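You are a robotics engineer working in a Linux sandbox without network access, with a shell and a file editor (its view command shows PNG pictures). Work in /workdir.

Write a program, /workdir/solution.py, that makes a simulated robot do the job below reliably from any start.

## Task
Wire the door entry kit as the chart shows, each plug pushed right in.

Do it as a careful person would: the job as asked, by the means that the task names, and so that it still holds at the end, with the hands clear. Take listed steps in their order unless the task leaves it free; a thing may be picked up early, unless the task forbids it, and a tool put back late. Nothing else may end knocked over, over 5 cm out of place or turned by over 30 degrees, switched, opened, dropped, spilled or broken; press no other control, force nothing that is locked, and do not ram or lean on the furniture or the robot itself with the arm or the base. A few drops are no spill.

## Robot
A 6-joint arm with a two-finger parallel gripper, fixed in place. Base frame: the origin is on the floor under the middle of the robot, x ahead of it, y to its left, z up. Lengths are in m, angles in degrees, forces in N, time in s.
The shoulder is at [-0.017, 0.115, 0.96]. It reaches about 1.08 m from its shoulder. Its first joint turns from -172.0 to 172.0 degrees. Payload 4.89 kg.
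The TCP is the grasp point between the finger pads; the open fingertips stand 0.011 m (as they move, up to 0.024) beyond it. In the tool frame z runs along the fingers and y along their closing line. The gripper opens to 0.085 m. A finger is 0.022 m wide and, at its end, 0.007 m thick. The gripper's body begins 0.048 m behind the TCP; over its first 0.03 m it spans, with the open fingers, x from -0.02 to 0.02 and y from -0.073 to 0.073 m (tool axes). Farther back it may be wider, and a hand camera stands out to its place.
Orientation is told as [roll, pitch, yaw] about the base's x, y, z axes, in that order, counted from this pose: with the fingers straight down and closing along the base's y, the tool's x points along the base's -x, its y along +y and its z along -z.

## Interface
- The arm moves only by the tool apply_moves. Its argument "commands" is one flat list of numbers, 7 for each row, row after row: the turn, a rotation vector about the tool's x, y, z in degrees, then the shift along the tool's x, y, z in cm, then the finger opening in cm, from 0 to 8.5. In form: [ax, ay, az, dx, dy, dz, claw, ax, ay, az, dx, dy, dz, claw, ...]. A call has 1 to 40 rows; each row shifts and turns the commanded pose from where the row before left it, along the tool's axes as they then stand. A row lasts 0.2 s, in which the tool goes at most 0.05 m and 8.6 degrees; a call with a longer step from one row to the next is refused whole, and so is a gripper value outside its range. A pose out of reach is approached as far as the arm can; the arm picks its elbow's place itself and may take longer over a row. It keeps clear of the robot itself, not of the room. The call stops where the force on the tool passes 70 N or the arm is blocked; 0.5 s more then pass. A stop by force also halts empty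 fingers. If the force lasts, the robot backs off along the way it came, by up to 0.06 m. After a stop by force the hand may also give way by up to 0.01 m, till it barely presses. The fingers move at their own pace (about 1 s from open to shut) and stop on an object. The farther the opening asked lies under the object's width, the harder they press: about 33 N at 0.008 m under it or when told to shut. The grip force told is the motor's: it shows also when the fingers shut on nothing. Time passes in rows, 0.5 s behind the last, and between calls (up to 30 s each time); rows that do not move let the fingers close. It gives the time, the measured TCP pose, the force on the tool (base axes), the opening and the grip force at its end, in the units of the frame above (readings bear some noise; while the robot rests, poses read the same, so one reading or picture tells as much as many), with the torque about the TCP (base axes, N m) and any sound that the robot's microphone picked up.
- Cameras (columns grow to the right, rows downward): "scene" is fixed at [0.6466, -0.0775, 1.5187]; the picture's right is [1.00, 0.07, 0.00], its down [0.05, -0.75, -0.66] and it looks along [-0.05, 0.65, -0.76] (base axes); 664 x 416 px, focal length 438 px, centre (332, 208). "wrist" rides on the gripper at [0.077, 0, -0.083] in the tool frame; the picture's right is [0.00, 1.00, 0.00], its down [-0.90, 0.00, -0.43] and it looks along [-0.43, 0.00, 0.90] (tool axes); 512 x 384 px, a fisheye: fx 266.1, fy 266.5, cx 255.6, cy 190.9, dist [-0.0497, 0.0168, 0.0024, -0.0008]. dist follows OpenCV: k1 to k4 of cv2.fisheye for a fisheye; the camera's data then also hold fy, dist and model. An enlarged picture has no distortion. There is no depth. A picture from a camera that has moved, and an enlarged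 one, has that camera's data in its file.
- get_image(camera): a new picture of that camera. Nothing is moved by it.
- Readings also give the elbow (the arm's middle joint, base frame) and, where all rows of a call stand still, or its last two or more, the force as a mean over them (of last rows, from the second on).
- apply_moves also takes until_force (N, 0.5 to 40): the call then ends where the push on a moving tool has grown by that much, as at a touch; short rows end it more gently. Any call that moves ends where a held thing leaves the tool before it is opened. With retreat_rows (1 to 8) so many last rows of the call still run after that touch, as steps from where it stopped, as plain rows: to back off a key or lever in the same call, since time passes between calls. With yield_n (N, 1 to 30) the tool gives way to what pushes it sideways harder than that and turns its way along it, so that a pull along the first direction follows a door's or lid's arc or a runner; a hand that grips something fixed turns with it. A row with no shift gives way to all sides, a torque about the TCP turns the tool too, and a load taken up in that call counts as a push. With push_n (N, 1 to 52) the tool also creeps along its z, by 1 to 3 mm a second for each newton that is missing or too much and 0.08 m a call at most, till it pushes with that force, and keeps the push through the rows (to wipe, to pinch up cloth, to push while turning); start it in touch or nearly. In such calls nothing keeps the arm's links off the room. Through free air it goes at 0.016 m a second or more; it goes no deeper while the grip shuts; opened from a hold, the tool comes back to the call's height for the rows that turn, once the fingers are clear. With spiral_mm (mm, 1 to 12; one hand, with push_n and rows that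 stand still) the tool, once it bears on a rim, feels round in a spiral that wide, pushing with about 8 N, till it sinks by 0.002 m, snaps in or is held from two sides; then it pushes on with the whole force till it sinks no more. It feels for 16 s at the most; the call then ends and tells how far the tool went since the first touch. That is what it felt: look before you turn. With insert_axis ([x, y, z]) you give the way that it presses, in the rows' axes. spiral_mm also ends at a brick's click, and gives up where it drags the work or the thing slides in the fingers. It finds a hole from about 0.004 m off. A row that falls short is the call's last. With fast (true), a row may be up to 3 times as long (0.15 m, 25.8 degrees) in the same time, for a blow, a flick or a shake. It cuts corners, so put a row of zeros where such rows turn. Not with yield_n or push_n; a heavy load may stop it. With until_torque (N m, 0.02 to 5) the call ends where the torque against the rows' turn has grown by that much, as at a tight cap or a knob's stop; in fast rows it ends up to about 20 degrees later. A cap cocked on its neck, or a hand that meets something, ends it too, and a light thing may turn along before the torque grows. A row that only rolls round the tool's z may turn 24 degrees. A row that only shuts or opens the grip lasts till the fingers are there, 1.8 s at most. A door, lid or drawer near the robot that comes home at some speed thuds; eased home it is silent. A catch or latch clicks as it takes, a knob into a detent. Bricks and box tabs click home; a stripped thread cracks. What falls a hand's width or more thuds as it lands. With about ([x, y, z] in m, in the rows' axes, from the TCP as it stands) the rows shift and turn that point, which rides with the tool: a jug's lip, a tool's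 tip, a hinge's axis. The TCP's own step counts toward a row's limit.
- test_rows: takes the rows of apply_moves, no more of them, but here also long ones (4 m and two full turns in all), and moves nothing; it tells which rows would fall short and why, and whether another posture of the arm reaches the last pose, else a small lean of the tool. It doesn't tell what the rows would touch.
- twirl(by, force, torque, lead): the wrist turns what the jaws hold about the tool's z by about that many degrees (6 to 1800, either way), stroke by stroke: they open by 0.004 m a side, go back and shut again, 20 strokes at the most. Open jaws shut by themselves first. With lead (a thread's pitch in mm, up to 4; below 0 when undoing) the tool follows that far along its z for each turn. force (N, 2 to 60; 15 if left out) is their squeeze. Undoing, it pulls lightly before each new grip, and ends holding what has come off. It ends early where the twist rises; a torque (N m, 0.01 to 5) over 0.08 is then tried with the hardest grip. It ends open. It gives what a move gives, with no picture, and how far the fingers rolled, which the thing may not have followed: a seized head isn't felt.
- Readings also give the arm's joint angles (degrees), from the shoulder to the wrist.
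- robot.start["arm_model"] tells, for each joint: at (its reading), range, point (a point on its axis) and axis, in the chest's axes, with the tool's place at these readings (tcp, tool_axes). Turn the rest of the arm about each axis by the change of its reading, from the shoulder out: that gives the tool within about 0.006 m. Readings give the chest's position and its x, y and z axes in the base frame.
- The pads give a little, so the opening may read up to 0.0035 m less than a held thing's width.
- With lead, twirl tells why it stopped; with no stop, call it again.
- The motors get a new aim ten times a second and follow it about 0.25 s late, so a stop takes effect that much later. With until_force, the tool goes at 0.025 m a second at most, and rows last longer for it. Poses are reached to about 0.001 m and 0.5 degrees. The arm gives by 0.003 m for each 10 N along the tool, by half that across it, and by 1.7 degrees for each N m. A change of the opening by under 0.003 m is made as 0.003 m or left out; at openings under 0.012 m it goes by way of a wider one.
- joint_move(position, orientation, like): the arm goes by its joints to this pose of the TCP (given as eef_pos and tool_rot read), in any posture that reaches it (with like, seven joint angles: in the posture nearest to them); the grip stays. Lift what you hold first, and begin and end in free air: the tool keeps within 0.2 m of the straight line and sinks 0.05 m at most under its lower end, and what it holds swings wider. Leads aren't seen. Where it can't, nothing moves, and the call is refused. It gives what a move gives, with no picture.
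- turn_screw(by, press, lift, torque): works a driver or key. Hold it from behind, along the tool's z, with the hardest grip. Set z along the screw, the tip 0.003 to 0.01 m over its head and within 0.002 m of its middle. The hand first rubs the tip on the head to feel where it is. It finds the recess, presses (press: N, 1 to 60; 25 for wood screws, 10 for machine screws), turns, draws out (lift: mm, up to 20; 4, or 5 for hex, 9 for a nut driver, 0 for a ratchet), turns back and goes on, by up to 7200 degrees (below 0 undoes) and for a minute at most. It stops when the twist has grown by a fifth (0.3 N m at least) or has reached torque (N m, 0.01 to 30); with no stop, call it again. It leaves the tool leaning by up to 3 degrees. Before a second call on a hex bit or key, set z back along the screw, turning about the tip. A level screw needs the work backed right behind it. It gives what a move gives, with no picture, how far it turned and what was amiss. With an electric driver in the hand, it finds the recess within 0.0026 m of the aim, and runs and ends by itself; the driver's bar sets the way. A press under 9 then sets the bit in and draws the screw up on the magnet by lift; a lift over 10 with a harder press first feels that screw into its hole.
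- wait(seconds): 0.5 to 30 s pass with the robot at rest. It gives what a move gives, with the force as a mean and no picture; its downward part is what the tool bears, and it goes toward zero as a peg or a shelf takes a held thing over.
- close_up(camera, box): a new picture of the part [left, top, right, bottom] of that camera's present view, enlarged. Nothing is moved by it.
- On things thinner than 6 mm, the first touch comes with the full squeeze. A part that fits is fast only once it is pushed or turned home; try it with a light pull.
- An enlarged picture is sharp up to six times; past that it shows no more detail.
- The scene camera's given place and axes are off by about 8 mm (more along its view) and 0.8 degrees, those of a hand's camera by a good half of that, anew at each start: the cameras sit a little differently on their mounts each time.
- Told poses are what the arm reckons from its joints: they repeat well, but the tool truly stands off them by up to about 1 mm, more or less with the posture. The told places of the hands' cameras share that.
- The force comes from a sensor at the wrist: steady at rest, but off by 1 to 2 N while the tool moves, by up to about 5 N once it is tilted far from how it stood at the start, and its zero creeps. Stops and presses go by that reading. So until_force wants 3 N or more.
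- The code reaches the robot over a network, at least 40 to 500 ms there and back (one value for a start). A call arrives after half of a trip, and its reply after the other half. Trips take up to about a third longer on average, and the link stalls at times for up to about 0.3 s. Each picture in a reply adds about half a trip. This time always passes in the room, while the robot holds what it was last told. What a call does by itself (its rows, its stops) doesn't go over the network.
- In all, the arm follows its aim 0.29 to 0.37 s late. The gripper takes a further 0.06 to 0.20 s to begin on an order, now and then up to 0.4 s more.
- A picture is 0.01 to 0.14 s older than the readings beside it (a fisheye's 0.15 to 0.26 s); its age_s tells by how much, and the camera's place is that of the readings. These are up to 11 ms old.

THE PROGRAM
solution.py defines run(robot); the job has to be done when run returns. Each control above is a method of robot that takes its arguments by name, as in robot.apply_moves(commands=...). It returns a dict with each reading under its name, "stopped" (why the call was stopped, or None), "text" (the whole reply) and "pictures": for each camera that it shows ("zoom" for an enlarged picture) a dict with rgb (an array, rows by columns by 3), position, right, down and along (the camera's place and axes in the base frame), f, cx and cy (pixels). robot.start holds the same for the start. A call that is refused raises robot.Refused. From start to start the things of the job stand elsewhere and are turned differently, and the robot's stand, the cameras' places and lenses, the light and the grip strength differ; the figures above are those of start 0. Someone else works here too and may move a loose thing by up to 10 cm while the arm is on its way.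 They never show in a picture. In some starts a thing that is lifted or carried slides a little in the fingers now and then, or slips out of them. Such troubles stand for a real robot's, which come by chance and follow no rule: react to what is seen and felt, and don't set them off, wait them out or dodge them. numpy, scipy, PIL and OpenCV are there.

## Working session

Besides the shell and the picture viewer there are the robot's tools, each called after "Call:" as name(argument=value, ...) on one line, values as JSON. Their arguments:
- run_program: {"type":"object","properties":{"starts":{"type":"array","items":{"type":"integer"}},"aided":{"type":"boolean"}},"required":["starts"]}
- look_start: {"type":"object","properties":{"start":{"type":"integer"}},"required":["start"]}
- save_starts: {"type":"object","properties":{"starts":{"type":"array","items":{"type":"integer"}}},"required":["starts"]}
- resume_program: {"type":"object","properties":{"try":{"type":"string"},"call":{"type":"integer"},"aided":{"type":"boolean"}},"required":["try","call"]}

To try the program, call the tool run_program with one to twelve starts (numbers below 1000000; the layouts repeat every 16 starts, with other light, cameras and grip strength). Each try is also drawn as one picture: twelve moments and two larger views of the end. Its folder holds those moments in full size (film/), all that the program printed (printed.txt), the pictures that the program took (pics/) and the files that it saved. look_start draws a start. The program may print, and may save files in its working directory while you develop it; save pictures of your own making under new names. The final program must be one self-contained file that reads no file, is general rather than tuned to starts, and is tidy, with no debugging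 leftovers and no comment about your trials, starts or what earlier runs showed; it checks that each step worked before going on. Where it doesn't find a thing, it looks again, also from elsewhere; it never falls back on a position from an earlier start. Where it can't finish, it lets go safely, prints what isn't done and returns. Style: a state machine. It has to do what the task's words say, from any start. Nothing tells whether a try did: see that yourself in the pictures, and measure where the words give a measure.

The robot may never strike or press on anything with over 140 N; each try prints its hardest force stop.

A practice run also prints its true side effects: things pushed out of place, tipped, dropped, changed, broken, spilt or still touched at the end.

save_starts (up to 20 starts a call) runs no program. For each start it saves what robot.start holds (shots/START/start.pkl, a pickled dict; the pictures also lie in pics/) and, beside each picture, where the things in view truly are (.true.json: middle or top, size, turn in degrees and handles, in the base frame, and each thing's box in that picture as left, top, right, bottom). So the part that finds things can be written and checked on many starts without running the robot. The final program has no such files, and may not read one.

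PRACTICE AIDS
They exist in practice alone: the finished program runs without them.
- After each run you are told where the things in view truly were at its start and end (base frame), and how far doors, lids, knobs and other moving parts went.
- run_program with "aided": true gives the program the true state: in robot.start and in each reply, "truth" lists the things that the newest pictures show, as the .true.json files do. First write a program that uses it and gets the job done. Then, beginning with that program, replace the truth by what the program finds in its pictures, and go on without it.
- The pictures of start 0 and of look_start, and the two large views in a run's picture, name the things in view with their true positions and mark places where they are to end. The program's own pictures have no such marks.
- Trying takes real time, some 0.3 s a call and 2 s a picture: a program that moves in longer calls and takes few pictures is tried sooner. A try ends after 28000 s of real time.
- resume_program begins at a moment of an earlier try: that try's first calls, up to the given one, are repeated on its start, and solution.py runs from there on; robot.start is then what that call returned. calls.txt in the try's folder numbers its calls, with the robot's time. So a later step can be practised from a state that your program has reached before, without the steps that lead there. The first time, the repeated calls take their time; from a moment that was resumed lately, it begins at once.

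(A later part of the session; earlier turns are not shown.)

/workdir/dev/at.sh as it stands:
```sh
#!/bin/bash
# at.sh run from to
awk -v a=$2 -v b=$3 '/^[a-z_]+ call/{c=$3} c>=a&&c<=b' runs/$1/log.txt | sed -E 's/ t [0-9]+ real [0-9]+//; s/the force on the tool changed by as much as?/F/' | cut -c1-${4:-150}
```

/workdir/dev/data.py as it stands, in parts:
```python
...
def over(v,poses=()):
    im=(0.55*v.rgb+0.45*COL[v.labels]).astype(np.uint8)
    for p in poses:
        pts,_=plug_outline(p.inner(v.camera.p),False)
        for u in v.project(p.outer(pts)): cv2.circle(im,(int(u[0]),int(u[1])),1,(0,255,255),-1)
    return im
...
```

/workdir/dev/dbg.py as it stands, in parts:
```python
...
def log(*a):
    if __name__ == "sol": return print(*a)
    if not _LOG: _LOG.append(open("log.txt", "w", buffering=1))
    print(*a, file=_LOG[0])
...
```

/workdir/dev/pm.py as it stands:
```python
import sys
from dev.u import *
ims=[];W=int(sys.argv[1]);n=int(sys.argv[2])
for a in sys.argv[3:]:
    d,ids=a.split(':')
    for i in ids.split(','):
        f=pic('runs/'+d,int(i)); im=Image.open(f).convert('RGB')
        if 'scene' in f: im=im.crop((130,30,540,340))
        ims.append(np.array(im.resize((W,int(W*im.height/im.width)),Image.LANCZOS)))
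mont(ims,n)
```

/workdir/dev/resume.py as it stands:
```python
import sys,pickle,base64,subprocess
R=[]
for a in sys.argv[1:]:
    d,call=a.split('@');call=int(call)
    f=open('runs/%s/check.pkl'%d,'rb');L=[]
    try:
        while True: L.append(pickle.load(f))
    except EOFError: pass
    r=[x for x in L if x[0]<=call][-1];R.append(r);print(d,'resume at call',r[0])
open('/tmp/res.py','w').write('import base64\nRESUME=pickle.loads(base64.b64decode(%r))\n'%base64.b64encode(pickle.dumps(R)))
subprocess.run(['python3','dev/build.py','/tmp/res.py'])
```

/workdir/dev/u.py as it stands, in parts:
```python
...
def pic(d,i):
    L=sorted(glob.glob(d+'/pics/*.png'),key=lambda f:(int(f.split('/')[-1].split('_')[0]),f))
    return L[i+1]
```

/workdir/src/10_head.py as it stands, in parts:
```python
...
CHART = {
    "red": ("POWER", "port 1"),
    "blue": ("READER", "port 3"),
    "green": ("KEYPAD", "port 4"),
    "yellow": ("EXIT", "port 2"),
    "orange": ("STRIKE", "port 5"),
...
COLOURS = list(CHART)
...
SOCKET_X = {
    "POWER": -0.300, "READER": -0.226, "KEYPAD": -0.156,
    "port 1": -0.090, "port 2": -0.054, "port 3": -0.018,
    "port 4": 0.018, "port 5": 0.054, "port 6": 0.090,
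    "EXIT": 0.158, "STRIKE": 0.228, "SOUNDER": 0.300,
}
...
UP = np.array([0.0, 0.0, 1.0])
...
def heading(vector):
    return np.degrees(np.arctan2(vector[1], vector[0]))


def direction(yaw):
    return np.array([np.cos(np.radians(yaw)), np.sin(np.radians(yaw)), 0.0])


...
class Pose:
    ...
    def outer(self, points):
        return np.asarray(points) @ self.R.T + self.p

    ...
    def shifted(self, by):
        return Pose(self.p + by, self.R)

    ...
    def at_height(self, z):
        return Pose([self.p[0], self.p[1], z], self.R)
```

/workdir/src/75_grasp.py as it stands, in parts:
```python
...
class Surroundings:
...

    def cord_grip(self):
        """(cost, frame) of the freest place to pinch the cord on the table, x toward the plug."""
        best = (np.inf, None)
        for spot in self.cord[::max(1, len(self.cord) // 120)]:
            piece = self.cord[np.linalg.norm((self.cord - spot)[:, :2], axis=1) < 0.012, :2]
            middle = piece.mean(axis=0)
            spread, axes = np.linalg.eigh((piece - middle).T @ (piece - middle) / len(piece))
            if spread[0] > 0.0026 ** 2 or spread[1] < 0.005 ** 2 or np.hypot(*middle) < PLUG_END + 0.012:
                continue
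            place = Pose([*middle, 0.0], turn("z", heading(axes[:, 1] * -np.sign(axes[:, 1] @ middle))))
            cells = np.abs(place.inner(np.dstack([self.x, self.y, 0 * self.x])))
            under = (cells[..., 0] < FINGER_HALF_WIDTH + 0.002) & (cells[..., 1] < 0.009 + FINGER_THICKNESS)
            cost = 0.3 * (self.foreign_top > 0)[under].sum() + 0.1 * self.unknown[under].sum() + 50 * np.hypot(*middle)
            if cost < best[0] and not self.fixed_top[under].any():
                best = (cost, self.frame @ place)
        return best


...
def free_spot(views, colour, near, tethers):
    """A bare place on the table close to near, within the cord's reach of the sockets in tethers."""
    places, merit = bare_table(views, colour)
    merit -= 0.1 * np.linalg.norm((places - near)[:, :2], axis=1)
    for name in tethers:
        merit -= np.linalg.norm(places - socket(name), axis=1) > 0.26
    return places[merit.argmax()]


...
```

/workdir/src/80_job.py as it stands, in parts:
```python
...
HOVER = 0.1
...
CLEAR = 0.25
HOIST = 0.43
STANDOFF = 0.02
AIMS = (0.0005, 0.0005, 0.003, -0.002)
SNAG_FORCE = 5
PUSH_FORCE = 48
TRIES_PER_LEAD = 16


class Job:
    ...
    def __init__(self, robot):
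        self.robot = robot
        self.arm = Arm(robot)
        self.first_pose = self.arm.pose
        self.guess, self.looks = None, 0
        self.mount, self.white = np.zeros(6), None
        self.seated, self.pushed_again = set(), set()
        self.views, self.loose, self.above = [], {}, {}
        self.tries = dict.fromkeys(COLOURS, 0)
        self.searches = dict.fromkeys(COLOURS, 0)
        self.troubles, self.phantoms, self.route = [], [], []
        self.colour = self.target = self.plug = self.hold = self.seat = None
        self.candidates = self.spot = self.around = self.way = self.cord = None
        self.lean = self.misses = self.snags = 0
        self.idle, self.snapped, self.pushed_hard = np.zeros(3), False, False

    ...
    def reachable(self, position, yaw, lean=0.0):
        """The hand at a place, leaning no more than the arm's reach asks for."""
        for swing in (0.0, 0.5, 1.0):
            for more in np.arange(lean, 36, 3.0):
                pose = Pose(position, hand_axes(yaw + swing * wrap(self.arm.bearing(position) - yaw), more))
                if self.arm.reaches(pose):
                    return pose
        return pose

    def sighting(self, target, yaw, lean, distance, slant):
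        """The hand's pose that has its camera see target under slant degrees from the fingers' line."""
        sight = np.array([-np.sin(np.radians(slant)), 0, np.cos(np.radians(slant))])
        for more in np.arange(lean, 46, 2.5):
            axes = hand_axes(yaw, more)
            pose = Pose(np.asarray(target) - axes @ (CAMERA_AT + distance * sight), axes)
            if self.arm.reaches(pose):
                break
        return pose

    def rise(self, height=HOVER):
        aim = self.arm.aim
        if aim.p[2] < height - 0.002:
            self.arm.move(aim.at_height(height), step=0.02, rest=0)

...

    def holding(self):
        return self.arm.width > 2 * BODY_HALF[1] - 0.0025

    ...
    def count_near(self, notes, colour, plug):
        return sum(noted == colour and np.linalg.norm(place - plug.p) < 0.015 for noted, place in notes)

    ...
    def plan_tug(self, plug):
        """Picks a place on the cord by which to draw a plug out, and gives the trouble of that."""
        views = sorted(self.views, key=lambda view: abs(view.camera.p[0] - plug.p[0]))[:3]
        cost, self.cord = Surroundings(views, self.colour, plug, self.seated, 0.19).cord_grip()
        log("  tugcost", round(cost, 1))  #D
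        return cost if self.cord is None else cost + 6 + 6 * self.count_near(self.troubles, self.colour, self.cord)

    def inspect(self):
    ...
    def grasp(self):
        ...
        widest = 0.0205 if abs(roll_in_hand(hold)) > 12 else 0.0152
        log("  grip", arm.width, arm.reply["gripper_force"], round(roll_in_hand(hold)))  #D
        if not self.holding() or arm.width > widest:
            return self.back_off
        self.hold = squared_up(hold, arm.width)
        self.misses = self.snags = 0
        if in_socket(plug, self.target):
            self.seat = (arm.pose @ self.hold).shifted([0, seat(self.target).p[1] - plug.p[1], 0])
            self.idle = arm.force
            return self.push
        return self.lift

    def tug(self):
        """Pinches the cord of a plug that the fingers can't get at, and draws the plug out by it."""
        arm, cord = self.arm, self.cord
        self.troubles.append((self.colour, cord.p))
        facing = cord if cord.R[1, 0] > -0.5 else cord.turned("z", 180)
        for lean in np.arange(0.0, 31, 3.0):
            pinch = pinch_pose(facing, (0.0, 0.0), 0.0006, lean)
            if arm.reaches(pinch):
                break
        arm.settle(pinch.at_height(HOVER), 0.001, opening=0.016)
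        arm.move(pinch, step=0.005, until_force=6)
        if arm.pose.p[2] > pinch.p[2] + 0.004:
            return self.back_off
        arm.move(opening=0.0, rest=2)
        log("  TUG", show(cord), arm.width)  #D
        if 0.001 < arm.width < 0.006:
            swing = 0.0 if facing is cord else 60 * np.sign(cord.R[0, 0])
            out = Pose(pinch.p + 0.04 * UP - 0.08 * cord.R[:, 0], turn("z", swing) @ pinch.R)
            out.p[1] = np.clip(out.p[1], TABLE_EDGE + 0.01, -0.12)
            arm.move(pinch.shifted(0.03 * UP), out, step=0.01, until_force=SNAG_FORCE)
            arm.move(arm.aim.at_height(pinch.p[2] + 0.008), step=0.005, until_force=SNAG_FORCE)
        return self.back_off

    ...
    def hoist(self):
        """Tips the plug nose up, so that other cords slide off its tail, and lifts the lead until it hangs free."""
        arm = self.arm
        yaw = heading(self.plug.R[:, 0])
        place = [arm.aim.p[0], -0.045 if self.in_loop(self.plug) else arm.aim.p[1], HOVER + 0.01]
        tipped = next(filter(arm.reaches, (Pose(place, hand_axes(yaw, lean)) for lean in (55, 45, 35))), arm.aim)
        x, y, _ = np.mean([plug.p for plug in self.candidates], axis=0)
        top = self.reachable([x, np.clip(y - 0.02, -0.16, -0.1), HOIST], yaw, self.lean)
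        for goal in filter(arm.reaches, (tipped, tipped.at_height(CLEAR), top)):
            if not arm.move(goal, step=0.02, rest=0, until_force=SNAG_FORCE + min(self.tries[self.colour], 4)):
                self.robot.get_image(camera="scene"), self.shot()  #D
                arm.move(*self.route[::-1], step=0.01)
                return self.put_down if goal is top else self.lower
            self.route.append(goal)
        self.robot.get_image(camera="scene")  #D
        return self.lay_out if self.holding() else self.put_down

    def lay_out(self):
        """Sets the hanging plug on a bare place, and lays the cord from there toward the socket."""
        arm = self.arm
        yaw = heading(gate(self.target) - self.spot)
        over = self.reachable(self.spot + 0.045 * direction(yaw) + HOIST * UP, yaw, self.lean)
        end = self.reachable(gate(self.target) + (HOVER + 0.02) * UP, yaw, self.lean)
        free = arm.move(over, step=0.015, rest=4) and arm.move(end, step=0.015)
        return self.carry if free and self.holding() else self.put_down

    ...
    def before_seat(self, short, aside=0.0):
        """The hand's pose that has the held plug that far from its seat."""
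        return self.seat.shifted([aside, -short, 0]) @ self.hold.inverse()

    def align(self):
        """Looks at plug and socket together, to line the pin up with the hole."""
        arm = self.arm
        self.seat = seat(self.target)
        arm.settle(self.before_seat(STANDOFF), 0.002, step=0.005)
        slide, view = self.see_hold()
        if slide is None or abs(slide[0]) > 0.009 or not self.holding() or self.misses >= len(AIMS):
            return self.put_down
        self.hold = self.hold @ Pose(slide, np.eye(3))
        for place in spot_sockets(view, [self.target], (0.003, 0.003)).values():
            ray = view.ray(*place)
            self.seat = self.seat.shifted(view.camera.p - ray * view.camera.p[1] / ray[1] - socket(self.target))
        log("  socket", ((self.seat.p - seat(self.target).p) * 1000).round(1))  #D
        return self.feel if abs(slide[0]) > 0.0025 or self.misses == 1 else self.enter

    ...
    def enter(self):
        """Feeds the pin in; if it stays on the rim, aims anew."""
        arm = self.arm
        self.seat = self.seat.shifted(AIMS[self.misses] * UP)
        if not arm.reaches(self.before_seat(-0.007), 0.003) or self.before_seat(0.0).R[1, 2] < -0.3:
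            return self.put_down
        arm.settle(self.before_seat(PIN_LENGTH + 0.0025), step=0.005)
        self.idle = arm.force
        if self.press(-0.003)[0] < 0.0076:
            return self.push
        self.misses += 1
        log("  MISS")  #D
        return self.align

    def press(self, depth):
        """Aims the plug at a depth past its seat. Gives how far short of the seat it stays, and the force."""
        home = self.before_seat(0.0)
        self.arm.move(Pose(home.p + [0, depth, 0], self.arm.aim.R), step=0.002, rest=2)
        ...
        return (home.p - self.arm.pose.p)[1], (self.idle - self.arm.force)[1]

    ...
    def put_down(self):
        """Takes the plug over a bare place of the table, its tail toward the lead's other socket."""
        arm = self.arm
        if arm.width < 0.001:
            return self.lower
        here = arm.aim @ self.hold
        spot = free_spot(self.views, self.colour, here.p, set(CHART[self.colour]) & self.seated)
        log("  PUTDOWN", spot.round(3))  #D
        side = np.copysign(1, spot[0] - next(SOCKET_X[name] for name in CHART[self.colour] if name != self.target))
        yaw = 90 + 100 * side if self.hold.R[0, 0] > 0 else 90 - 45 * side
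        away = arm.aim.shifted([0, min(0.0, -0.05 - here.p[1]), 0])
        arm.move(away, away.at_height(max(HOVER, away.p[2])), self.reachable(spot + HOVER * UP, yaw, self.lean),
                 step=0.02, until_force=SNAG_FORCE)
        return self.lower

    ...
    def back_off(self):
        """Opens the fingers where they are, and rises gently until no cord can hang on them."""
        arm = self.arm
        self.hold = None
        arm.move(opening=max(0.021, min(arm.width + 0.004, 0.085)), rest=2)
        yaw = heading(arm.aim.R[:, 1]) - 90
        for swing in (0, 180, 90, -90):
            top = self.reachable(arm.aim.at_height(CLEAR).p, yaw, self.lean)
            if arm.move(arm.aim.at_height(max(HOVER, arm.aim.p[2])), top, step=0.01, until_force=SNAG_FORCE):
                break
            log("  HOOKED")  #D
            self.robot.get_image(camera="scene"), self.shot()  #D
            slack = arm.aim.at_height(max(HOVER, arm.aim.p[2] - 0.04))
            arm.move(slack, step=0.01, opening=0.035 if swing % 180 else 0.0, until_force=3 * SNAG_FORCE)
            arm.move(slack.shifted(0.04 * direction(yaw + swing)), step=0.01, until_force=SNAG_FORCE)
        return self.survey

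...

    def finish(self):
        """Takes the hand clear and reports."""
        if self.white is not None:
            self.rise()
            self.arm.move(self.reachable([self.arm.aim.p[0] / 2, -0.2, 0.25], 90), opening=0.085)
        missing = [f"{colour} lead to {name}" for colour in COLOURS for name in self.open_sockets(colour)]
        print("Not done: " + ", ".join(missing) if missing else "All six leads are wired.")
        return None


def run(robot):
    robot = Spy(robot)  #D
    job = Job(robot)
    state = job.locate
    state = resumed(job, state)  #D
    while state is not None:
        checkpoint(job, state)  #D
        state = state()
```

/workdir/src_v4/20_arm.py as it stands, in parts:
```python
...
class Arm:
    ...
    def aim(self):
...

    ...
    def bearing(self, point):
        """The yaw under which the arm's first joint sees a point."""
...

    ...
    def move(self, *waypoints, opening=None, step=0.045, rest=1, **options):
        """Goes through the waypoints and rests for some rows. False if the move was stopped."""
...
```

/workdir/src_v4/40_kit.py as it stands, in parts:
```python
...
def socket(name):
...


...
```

View /tmp/m.png

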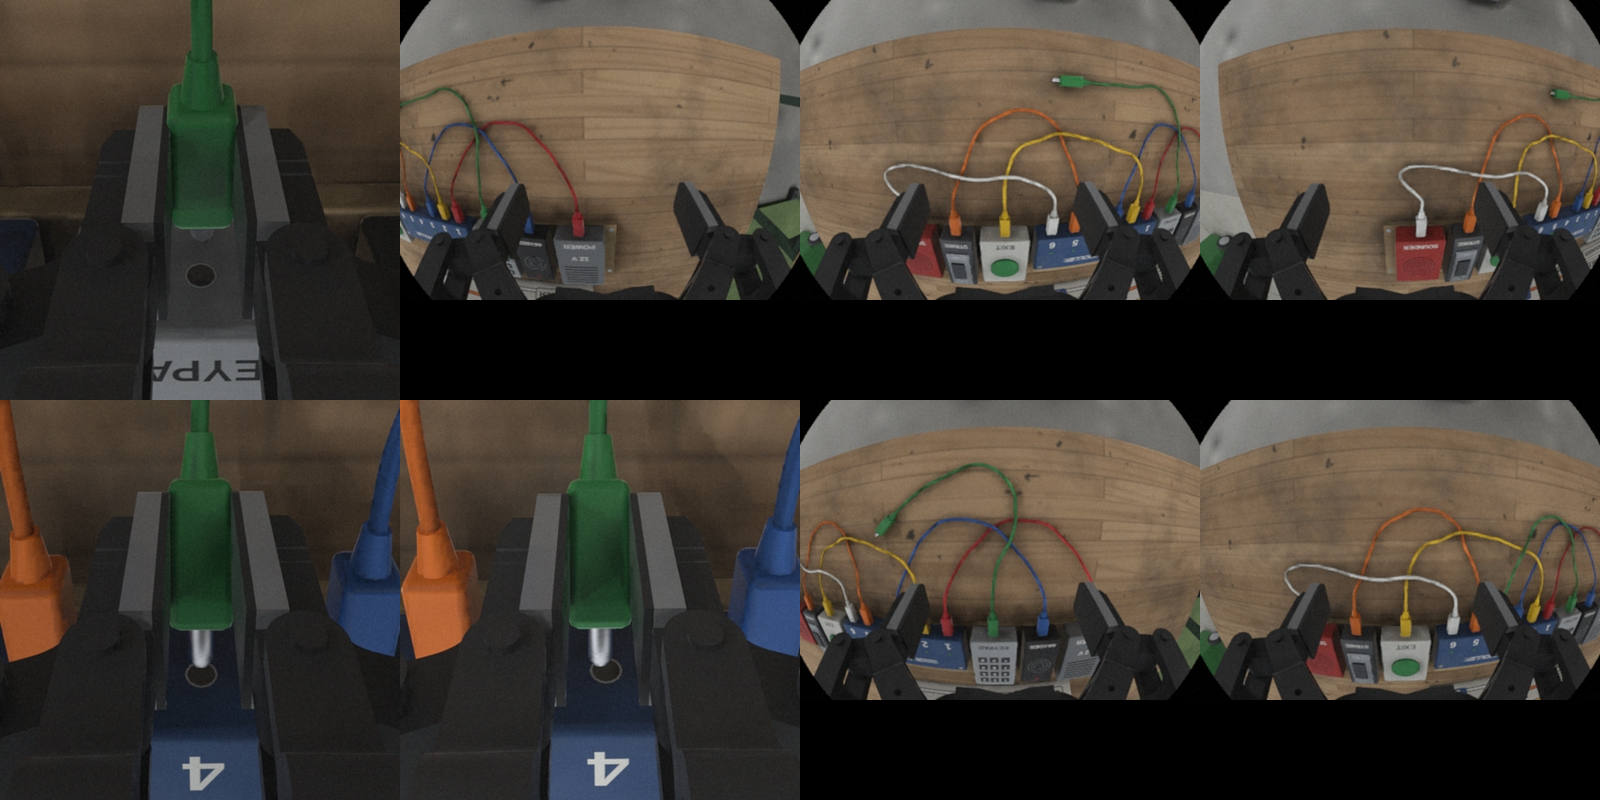

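```bash
cd /workdir && cat > /tmp/e.py <<'E'
from dev.ed import sub
J='src/80_job.py'
sub(J,"AIMS = (0.0005, 0.0005, 0.003, -0.002)","AIMS = (0.0005, 0.0005, 0.0005, 0.003, 0.0005, -0.002)")
sub(J,"        self.lean = self.misses = self.snags = 0\n","        self.lean = self.snags = self.faults = 0\n")
sub(J,"        self.searches = dict.fromkeys(COLOURS, 0)\n","        self.searches = dict.fromkeys(COLOURS, 0)\n        self.misses = dict.fromkeys(SOCKET_X, 0)\n")
sub(J,"        self.misses = self.snags = 0\n","        self.snags = 0\n")
sub(J," or not self.holding() or self.misses >= len(AIMS):"," or not self.holding():")
sub(J,"or self.misses == 1 else","or self.misses[self.target] % 2 else")
sub(J,"AIMS[self.misses] * UP","AIMS[self.misses[self.target] % len(AIMS)] * UP")
sub(J,'''        """Feeds the pin in; if it stays on the rim, aims anew."""''','''        """Feeds the pin into the hole."""''')
sub(J,'''        if self.press(-0.003)[0] < 0.0076:
            return self.push
        self.misses += 1
        log("  MISS")  #D
        return self.align
''','''        return self.push if self.press(-0.003)[0] < 0.0076 else self.withdraw

    def withdraw(self):
        """Backs away after a miss, to aim anew; after a second one, to take a new grip."""
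        self.arm.move(self.before_seat(STANDOFF), step=0.005, rest=2)
        self.misses[self.target] += 1
        log("  MISS")  #D
        return self.align if self.misses[self.target] % 2 else self.put_down
''')
sub(J,'''                self.misses += 1
                return self.align
''','''                return self.withdraw
''')
sub(J,'''    def finish(self):
        """Takes the hand clear and reports."""
        if self.white is not None:
            self.rise()
            self.arm.move(self.reachable([self.arm.aim.p[0] / 2, -0.2, 0.25], 90), opening=0.085)
        missing =''','''    def recover(self):
        """After a step that could not be carried out: lets go near the table and looks anew, a few times at most."""
        self.faults += 1
        if self.faults > FAULTS_ALLOWED + 1:
            return self.report
        if self.hold is not None:
            return self.put_down
        if self.faults > FAULTS_ALLOWED:
            return self.finish
        return self.locate if self.white is None else self.back_off

    def finish(self):
        """Takes the hand clear."""
        if self.white is not None:
            self.rise()
            self.arm.move(self.reachable([self.arm.aim.p[0] / 2, -0.2, CLEAR], 90), opening=0.085)
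        return self.report

    def report(self):
        missing =''')
sub(J,"TRIES_PER_LEAD = 16\n","TRIES_PER_LEAD = 16\nFAULTS_ALLOWED = 8\n")
sub(J,'''        state = state()''','''        try:
            state = state()
        except (robot.Refused, ValueError) as fault:
            print(f"Step '{state.__name__}' failed: {fault}")
            state = job.recover''')
sub('dev/u.py',"    return L[i+1]","    return L[i+1 if L[0].split('/')[-1].startswith('000') else i-1]")
E
python3 /tmp/e.py && python3 dev/resume.py 015_start28@400 014_start11@340 015_start26@140 015_start18@230
```

```text
015_start28 resume at call 384
014_start11 resume at call 326
015_start26 resume at call 135
015_start18 resume at call 220
```

Call:
resume_program(try="015_start26", call=135, aided=true)

```text
start 26: the program ran to its end; ended at 1252 s after 527 calls; force stops 0; side effects: none; picture: runs/018_start26/film.png
truly, at the start (base frame, m): red lead middle [0.283, 0.681, 0.744]; red plug middle [0.381, 0.754, 0.747], turned -73.0 degrees; red plug middle [0.391, 0.665, 0.747], turned -72.0 degrees; blue lead middle [0.523, 0.541, 0.744]; blue plug middle [0.591, 0.634, 0.747], turned -59.0 degrees; blue plug middle [0.639, 0.557, 0.747], turned -60.0 degrees; green lead middle [0.273, 0.683, 0.745]; green plug middle [0.21, 0.777, 0.747], turned 2.0 degrees; green plug middle [0.337, 0.801, 0.747], turned -10.0 degrees; yellow lead middle [0.61, 0.291, 0.741]; yellow plug middle [0.643, 0.402, 0.747], turned -40.0 degrees; yellow plug middle [0.713, 0.345, 0.747], turned -40.0 degrees; orange lead middle [0.489, 0.451, 0.744]; orange plug middle [0.556, 0.547, 0.747], turned -57.0 degrees; orange plug middle [0.604, 0.469, 0.747], turned -58.0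 degrees; white lead middle [0.456, 0.608, 0.744]
truly, at the end (base frame, m): red lead middle [0.398, 0.747, 0.757]; red plug middle [0.539, 0.738, 0.774], turned 116.0 degrees; red plug middle [0.392, 0.886, 0.774], turned 135.0 degrees; blue lead middle [0.462, 0.693, 0.759]; blue plug middle [0.444, 0.834, 0.774], turned 135.0 degrees; green lead middle [0.482, 0.656, 0.754]; green plug middle [0.493, 0.785, 0.774], turned -44.0 degrees; green plug middle [0.615, 0.661, 0.774], turned -45.0 degrees; yellow lead middle [0.571, 0.574, 0.759]; yellow plug middle [0.566, 0.712, 0.774], turned -44.0 degrees; yellow plug middle [0.715, 0.563, 0.775], turned -45.0 degrees; orange lead middle [0.634, 0.503, 0.753]; orange plug middle [0.641, 0.635, 0.774], turned -44.0 degrees; orange plug middle [0.764, 0.512, 0.774], turned -45.0 degrees; white lead middle [0.691, 0.5, 0.77]; white plug middle [0.666, 0.61, 0.774], turned -44.0 degrees
All six leads are wired.
```

```bash
cd /workdir && python3 dev/sum.py '018_*'; dev/at.sh 018_start26 135 200 | grep -v "^   [a-vy][a-z]* \[" | grep -v "^order\|^survey\|^choose" | head -50
```

```text
== 018_start26 report call 662 pic 169 t 1252 real 1192 | All six leads are wired. | Fmax 19.6 grip ['33.6']
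    w:SOU w8.2 back_off@156/9, w:SOU w28.2 tug@174/17 <S 7: F b>@174/17 back_off@180/17, w:SOU w28.6 tug@198/25 <S 7: F b>@198/25 back_off@204/25, w:SOU w23.9 tug@222/33 <S 7: F b>@222/33 back_off@228/33, w:SOU w22.6 tug@246/41 <S 17: F>@246/41 back_off@252/41, w:SOU w12.2 tug@270/49 <S 17: F>@270/49 <S 10: F>@270/49 back_off@276/49 <S 7: F b>@276/49 <S 3: F b>@276/49 <S 3: F b>@276/49 <S 3: F b>@276/49 <S 3: F b>@276/49 <S 2: F b>@276/49, w:SOU w16.3, g:KEY, g:4, r:1, r:POW, b:REA slid[1.2, 3.8, -0.0]T[-0.5, 0.0, -0.7] 90@508/120, b:3, y:2, y:EXI
   white [182.8 -172.8 12.2 | -119.5 11.4 -0.8 s0.96]
CHOOSE white SOUNDER None
inspect call 145 pic 5
  inspect [184.8 -175.9 11.3 | -101.6 9.6 3.1 s0.77] 
  way 8.2 [-50.    0.   -2.   23.    5.6] lean 9.6
  tugcost inf
grasp call 151 pic 8
  between [183.9 -175.9 11.3 | -88.8 8.7 5.0] 0.14
back_off call 156 pic 9
   white [185.0 -154.7 12.1 | -50.9 2.2 6.5 s0.94]
CHOOSE white SOUNDER None
inspect call 168 pic 14
  inspect [185.6 -154.6 11.4 | -52.0 1.2 3.8 s1.00] 
  way 28.2 [-40.  -10.   -7.   23.    9.6] lean 0.0
  tugcost 3.1
tug call 174 pic 17
  TUG [171.2 -95.3 0.0 | -158.7 0.0 0.0] 0.0024
STOP row 7: F of 13 [-56.5  19.5  -7.6] [-2.9  1.3 -0.7]
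back_off call 180 pic 17
   white [184.2 -156.8 12.1 | -56.7 5.7 4.5 s0.90]
CHOOSE white SOUNDER None
inspect call 192 pic 22
  inspect [185.6 -156.8 10.7 | -56.7 5.9 4.1 s0.99] 
  way 28.6 [-25.  -42.   -7.   23.    8.9] lean 0.0
  tugcost 3.4
tug call 198 pic 25
  TUG [173.5 -89.2 0.0 | -168.6 0.0 0.0] 0.0027
STOP row 7: F of 14 [-70.5  27.9  -8.1] [-1.6  1.3 -0.5]
```

```bash
cd /workdir && python3 dev/pm.py 400 4 018_start26:3,6,8,9,15,17,47,49,50,51,53,55;  dev/at.sh 018_start26 262 330 | grep -v "^   [a-vy][a-z]* \[" | grep -v "^order\|^survey\|^choose" | head -40
```

```text
CHOOSE white SOUNDER None
inspect call 264 pic 46
  inspect [180.4 -150.5 11.9 | -23.4 2.7 6.3 s0.99] 
  way 12.2 [-40.   18.   -2.   19.    6.2] lean 0.0
  tugcost 3.9
tug call 270 pic 49
STOP row 17: the force on the tool changed by as much  of 17 [-0.1  0.3  3.1] [-0.3 -0.8  1.8]
  TUG [137.7 -84.7 0.0 | -8.5 0.0 0.0] 0.0027
STOP row 10: the force on the tool changed by as much  of 13 [31.9 15.2 -4.5] [ 1.1  2.9 -1. ]
back_off call 276 pic 49
STOP row 7: F of 23 [   0.5    0.5 -165.3] [ 1.   2.  -2.3]
  HOOKED
STOP row 3: F of 3 [  0.8   3.2 -12.1] [ 1.5  8.8 -6.3]
STOP row 3: F of 6 [-31.8   9.  -12.7] [ 0.4  7.  -5.6]
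STOP row 3: F of 18 [  -0.5    0.9 -160.4] [ 0.6  7.4 -5.8]
  HOOKED
STOP row 3: F of 5 [25.5 -1.5 -5.6] [ 3.5  7.3 -7. ]
STOP row 2: F of 17 [   0.4    0.7 -154.7] [ 3.3  7.6 -7. ]
  HOOKED
   white [174.8 -153.2 15.3 | -22.4 -3.2 9.1 s0.87]
CHOOSE white SOUNDER None
inspect call 303 pic 60
  inspect [176.4 -152.5 12.5 | -21.7 1.6 15.5 s0.99] 
  way 16.3 [-40.   18.   -2.   19.   10.7] lean 0.0
  tugcost 43.6
grasp call 309 pic 63
  between [179.0 -154.8 12.2 | -20.2 1.2 12.0] 1.0
  grip 0.0141 33.6 12
lift call 316 pic 64
carry call 317 pic 64
align call 318 pic 64
  hold [300.6 -34.7 33.7 | 90.1 0.1 -0.1] [-1.8 -0.5  0.3] 
  socket [-0.2  0.   0.5]
enter call 320 pic 65
  press -0.003 [ 0.  -7.1  1.1] [ -0.7 -11.6   2.4] None
push call 324 pic 65
  press 0.001 [ 0.3 -5.3  1.3] [ -1.8 -19.6   4.8] None
  press 0.004 [ 0.1 -1.2  1. ] [ -1.7 -16.1   4.4] snap
  press -0.0004 [ 0.1 -1.5  0.7] [-0.3 -1.6 -0.1] None
release call 327 pic 65
```

View /tmp/m.png

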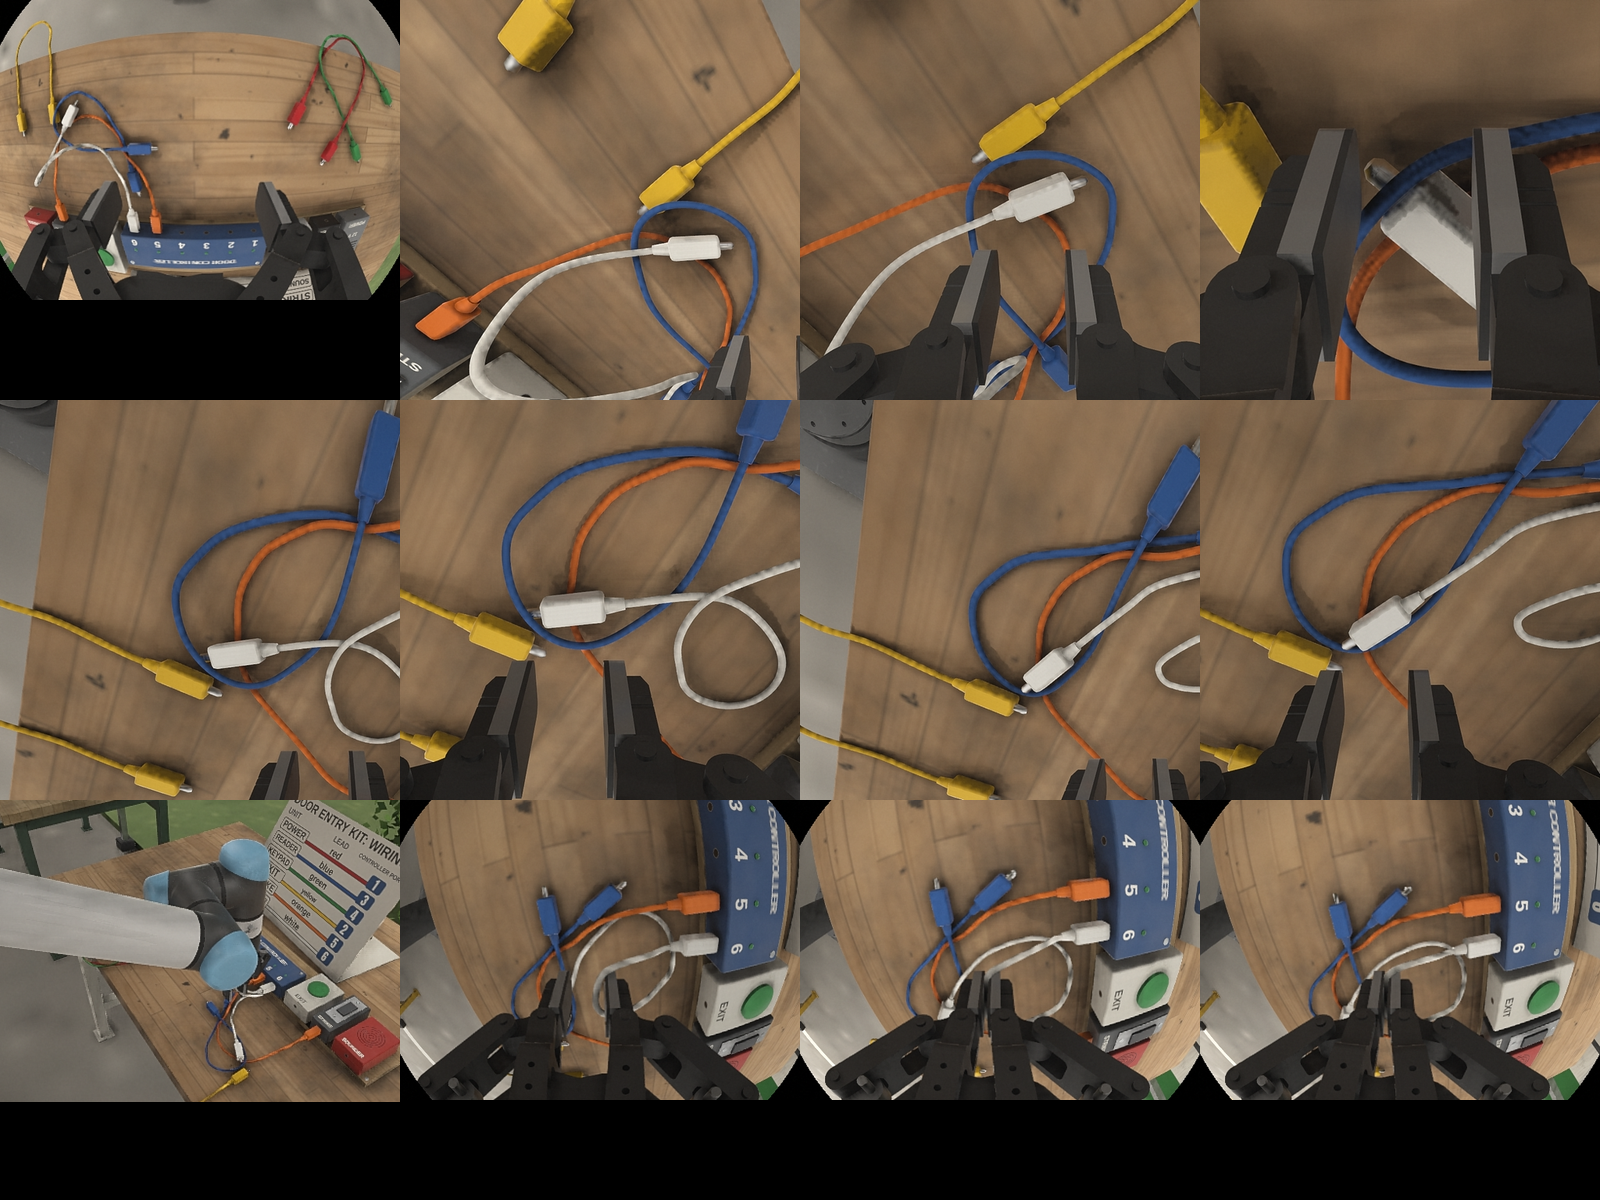

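```bash
cd /workdir && python3 dev/pm.py 500 3 015_start26:13,37,38,42,44,48
```

```text
(no output)
```

View /tmp/m.png

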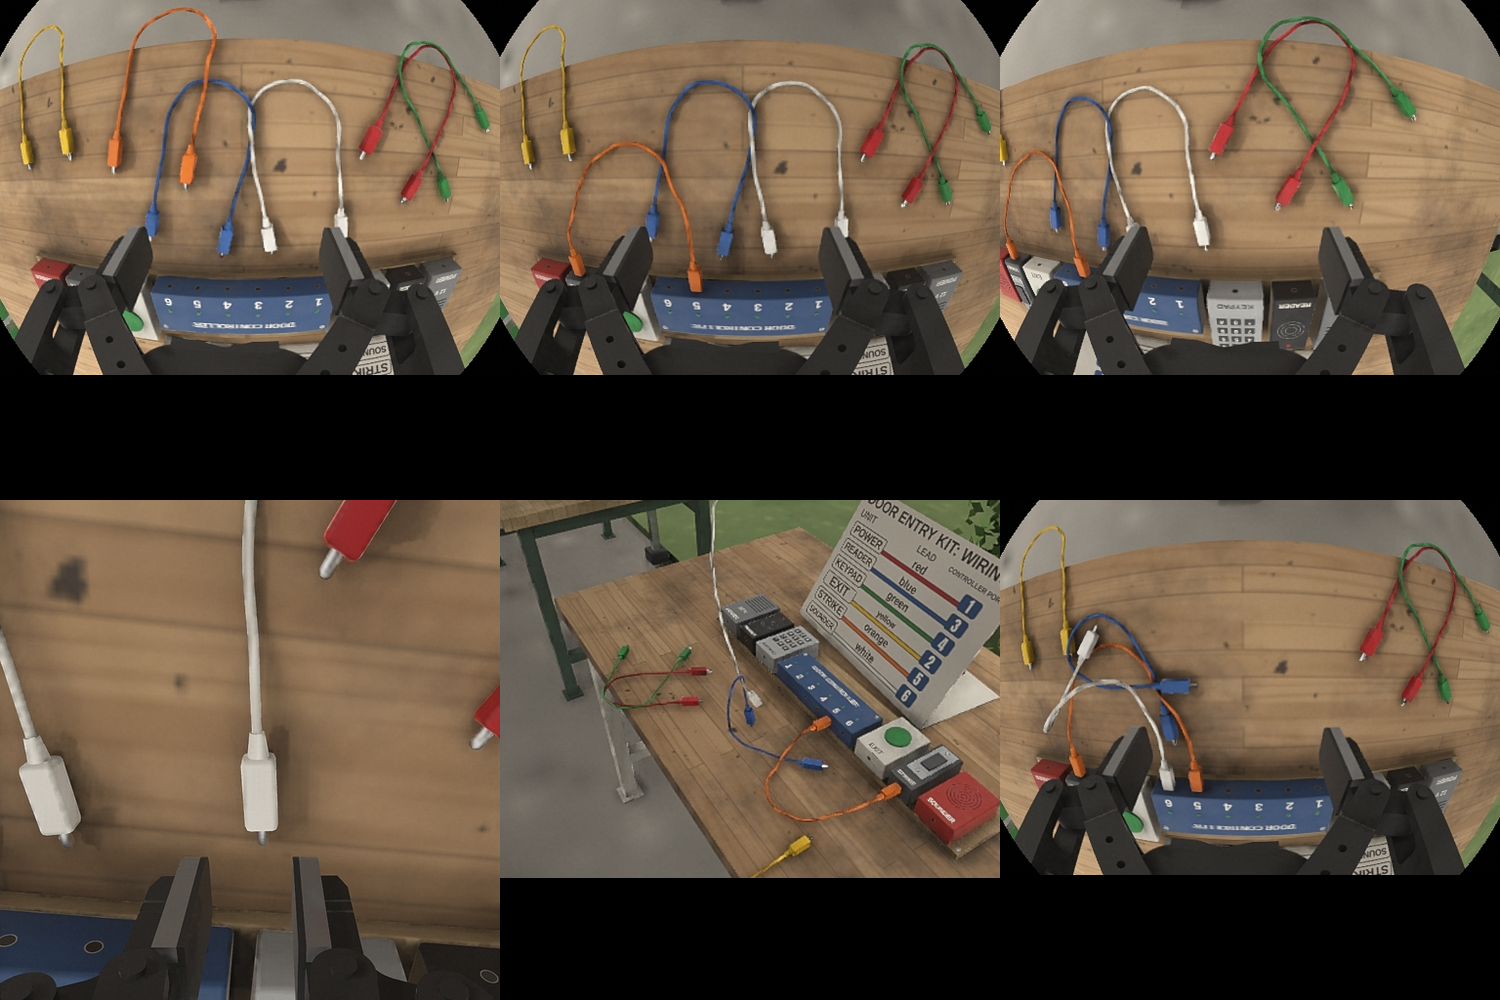

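```bash
cd /workdir && cat > /tmp/e.py <<'E'
from dev.ed import sub
J='src/80_job.py'
sub(J,"HOIST = 0.43\n","TOUCHDOWN = 0.43\nHOIST = 0.55\nNOSE_UP = 55\n")
sub(J,"for more in np.arange(lean, 36, 3.0):","for more in np.arange(lean, max(lean, 35) + 1, 3.0):")
sub(J,"for lean in (55, 45, 35))), arm.aim)","for lean in (NOSE_UP, 40))), arm.aim)")
sub(J,'''        top = self.reachable([x, np.clip(y - 0.02, -0.16, -0.1), HOIST], yaw, self.lean)
''','''        top = self.high_over([x, np.clip(y - 0.02, -0.16, -0.1)])
''')
sub(J,'''    def sighting(self''','''    def high_over(self, place):
        """The hand's pose from which a whole lead hangs clear of the table."""
        return self.reachable([*place[:2], HOIST], self.arm.bearing(place), NOSE_UP)

    def sighting(self''')
sub(J,'''direction(yaw) + HOIST * UP, yaw, self.lean)''','''direction(yaw) + TOUCHDOWN * UP, yaw, self.lean)''')
sub(J,'''        free = arm.move(over, step=0.015, rest=4) and''','''        free = arm.move(self.high_over(over.p), over, step=0.015, rest=4) and''')
sub(J,'''        yaw = heading(arm.aim.R[:, 1]) - 90
        for swing in (0, 180, 90, -90):
            top = self.reachable(arm.aim.at_height(CLEAR).p, yaw, self.lean)
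''','''        idle = arm.force
        for swing in (0, 70, -70, 180):
            top = self.reachable(arm.aim.at_height(CLEAR).p, heading(arm.aim.R[:, 1]) - 90, self.lean)
''')
sub(J,'''            slack = arm.aim.at_height(max(HOVER, arm.aim.p[2] - 0.04))
            arm.move(slack, step=0.01, opening=0.035 if swing % 180 else 0.0, until_force=3 * SNAG_FORCE)
            arm.move(slack.shifted(0.04 * direction(yaw + swing)), step=0.01, until_force=SNAG_FORCE)
''','''            slack = arm.aim.shifted(0.04 * direction(heading(arm.force - idle) + swing))
            arm.move(slack.at_height(max(HOVER - 0.01, slack.p[2] - 0.03)), step=0.01, until_force=2 * SNAG_FORCE)
''')
sub(J,'''        return cost if self.cord is None else cost + 6 + 6 * self.count_near(self.troubles, self.colour, self.cord)
''','''        return cost + 6 + 10 * self.tugs[self.colour]
''')
sub(J,'''self.seated, 0.19).cord_grip()''','''self.seated, 0.19).cord_grip(self.tethers())''')
sub(J,'''        self.troubles.append((self.colour, cord.p))
''','''        self.tugs[self.colour] += 1
''')
sub(J,"here.p, set(CHART[self.colour]) & self.seated)","here.p, self.tethers())")
sub(J,'''    def holding(self):''','''    def tethers(self):
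        return [socket(name) for name in CHART[self.colour] if name in self.seated]

    def holding(self):''')
sub(J,"        self.misses = dict","        self.tugs = dict.fromkeys(COLOURS, 0)\n        self.misses = dict")
G='src/75_grasp.py'
sub(G,'''    def cord_grip(self):
        """(cost, frame) of the freest place to pinch the cord on the table, x toward the plug."""''','''    def cord_grip(self, tethers):
        """(cost, frame) of the freest place to pinch the cord on the table, away from tethers; x toward the plug."""''')
sub(G,'''            if cost < best[0] and not self.fixed_top[under].any():
''','''            tied = any(np.linalg.norm(self.frame.outer(place.p) - tether) < 0.14 for tether in tethers)
            if cost < best[0] and not tied and not self.fixed_top[under].any():
''')
sub(G,"within the cord's reach of the sockets in tethers.","within the cord's reach of the tethers.")
sub(G,'''    for name in tethers:
        merit -= np.linalg.norm(places - socket(name), axis=1) > 0.26''','''    for tether in tethers:
        merit -= np.linalg.norm(places - tether, axis=1) > 0.26''')
E
python3 /tmp/e.py && python3 dev/build.py debug && python3 -c "import solution"
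```

```text
(no output)
```

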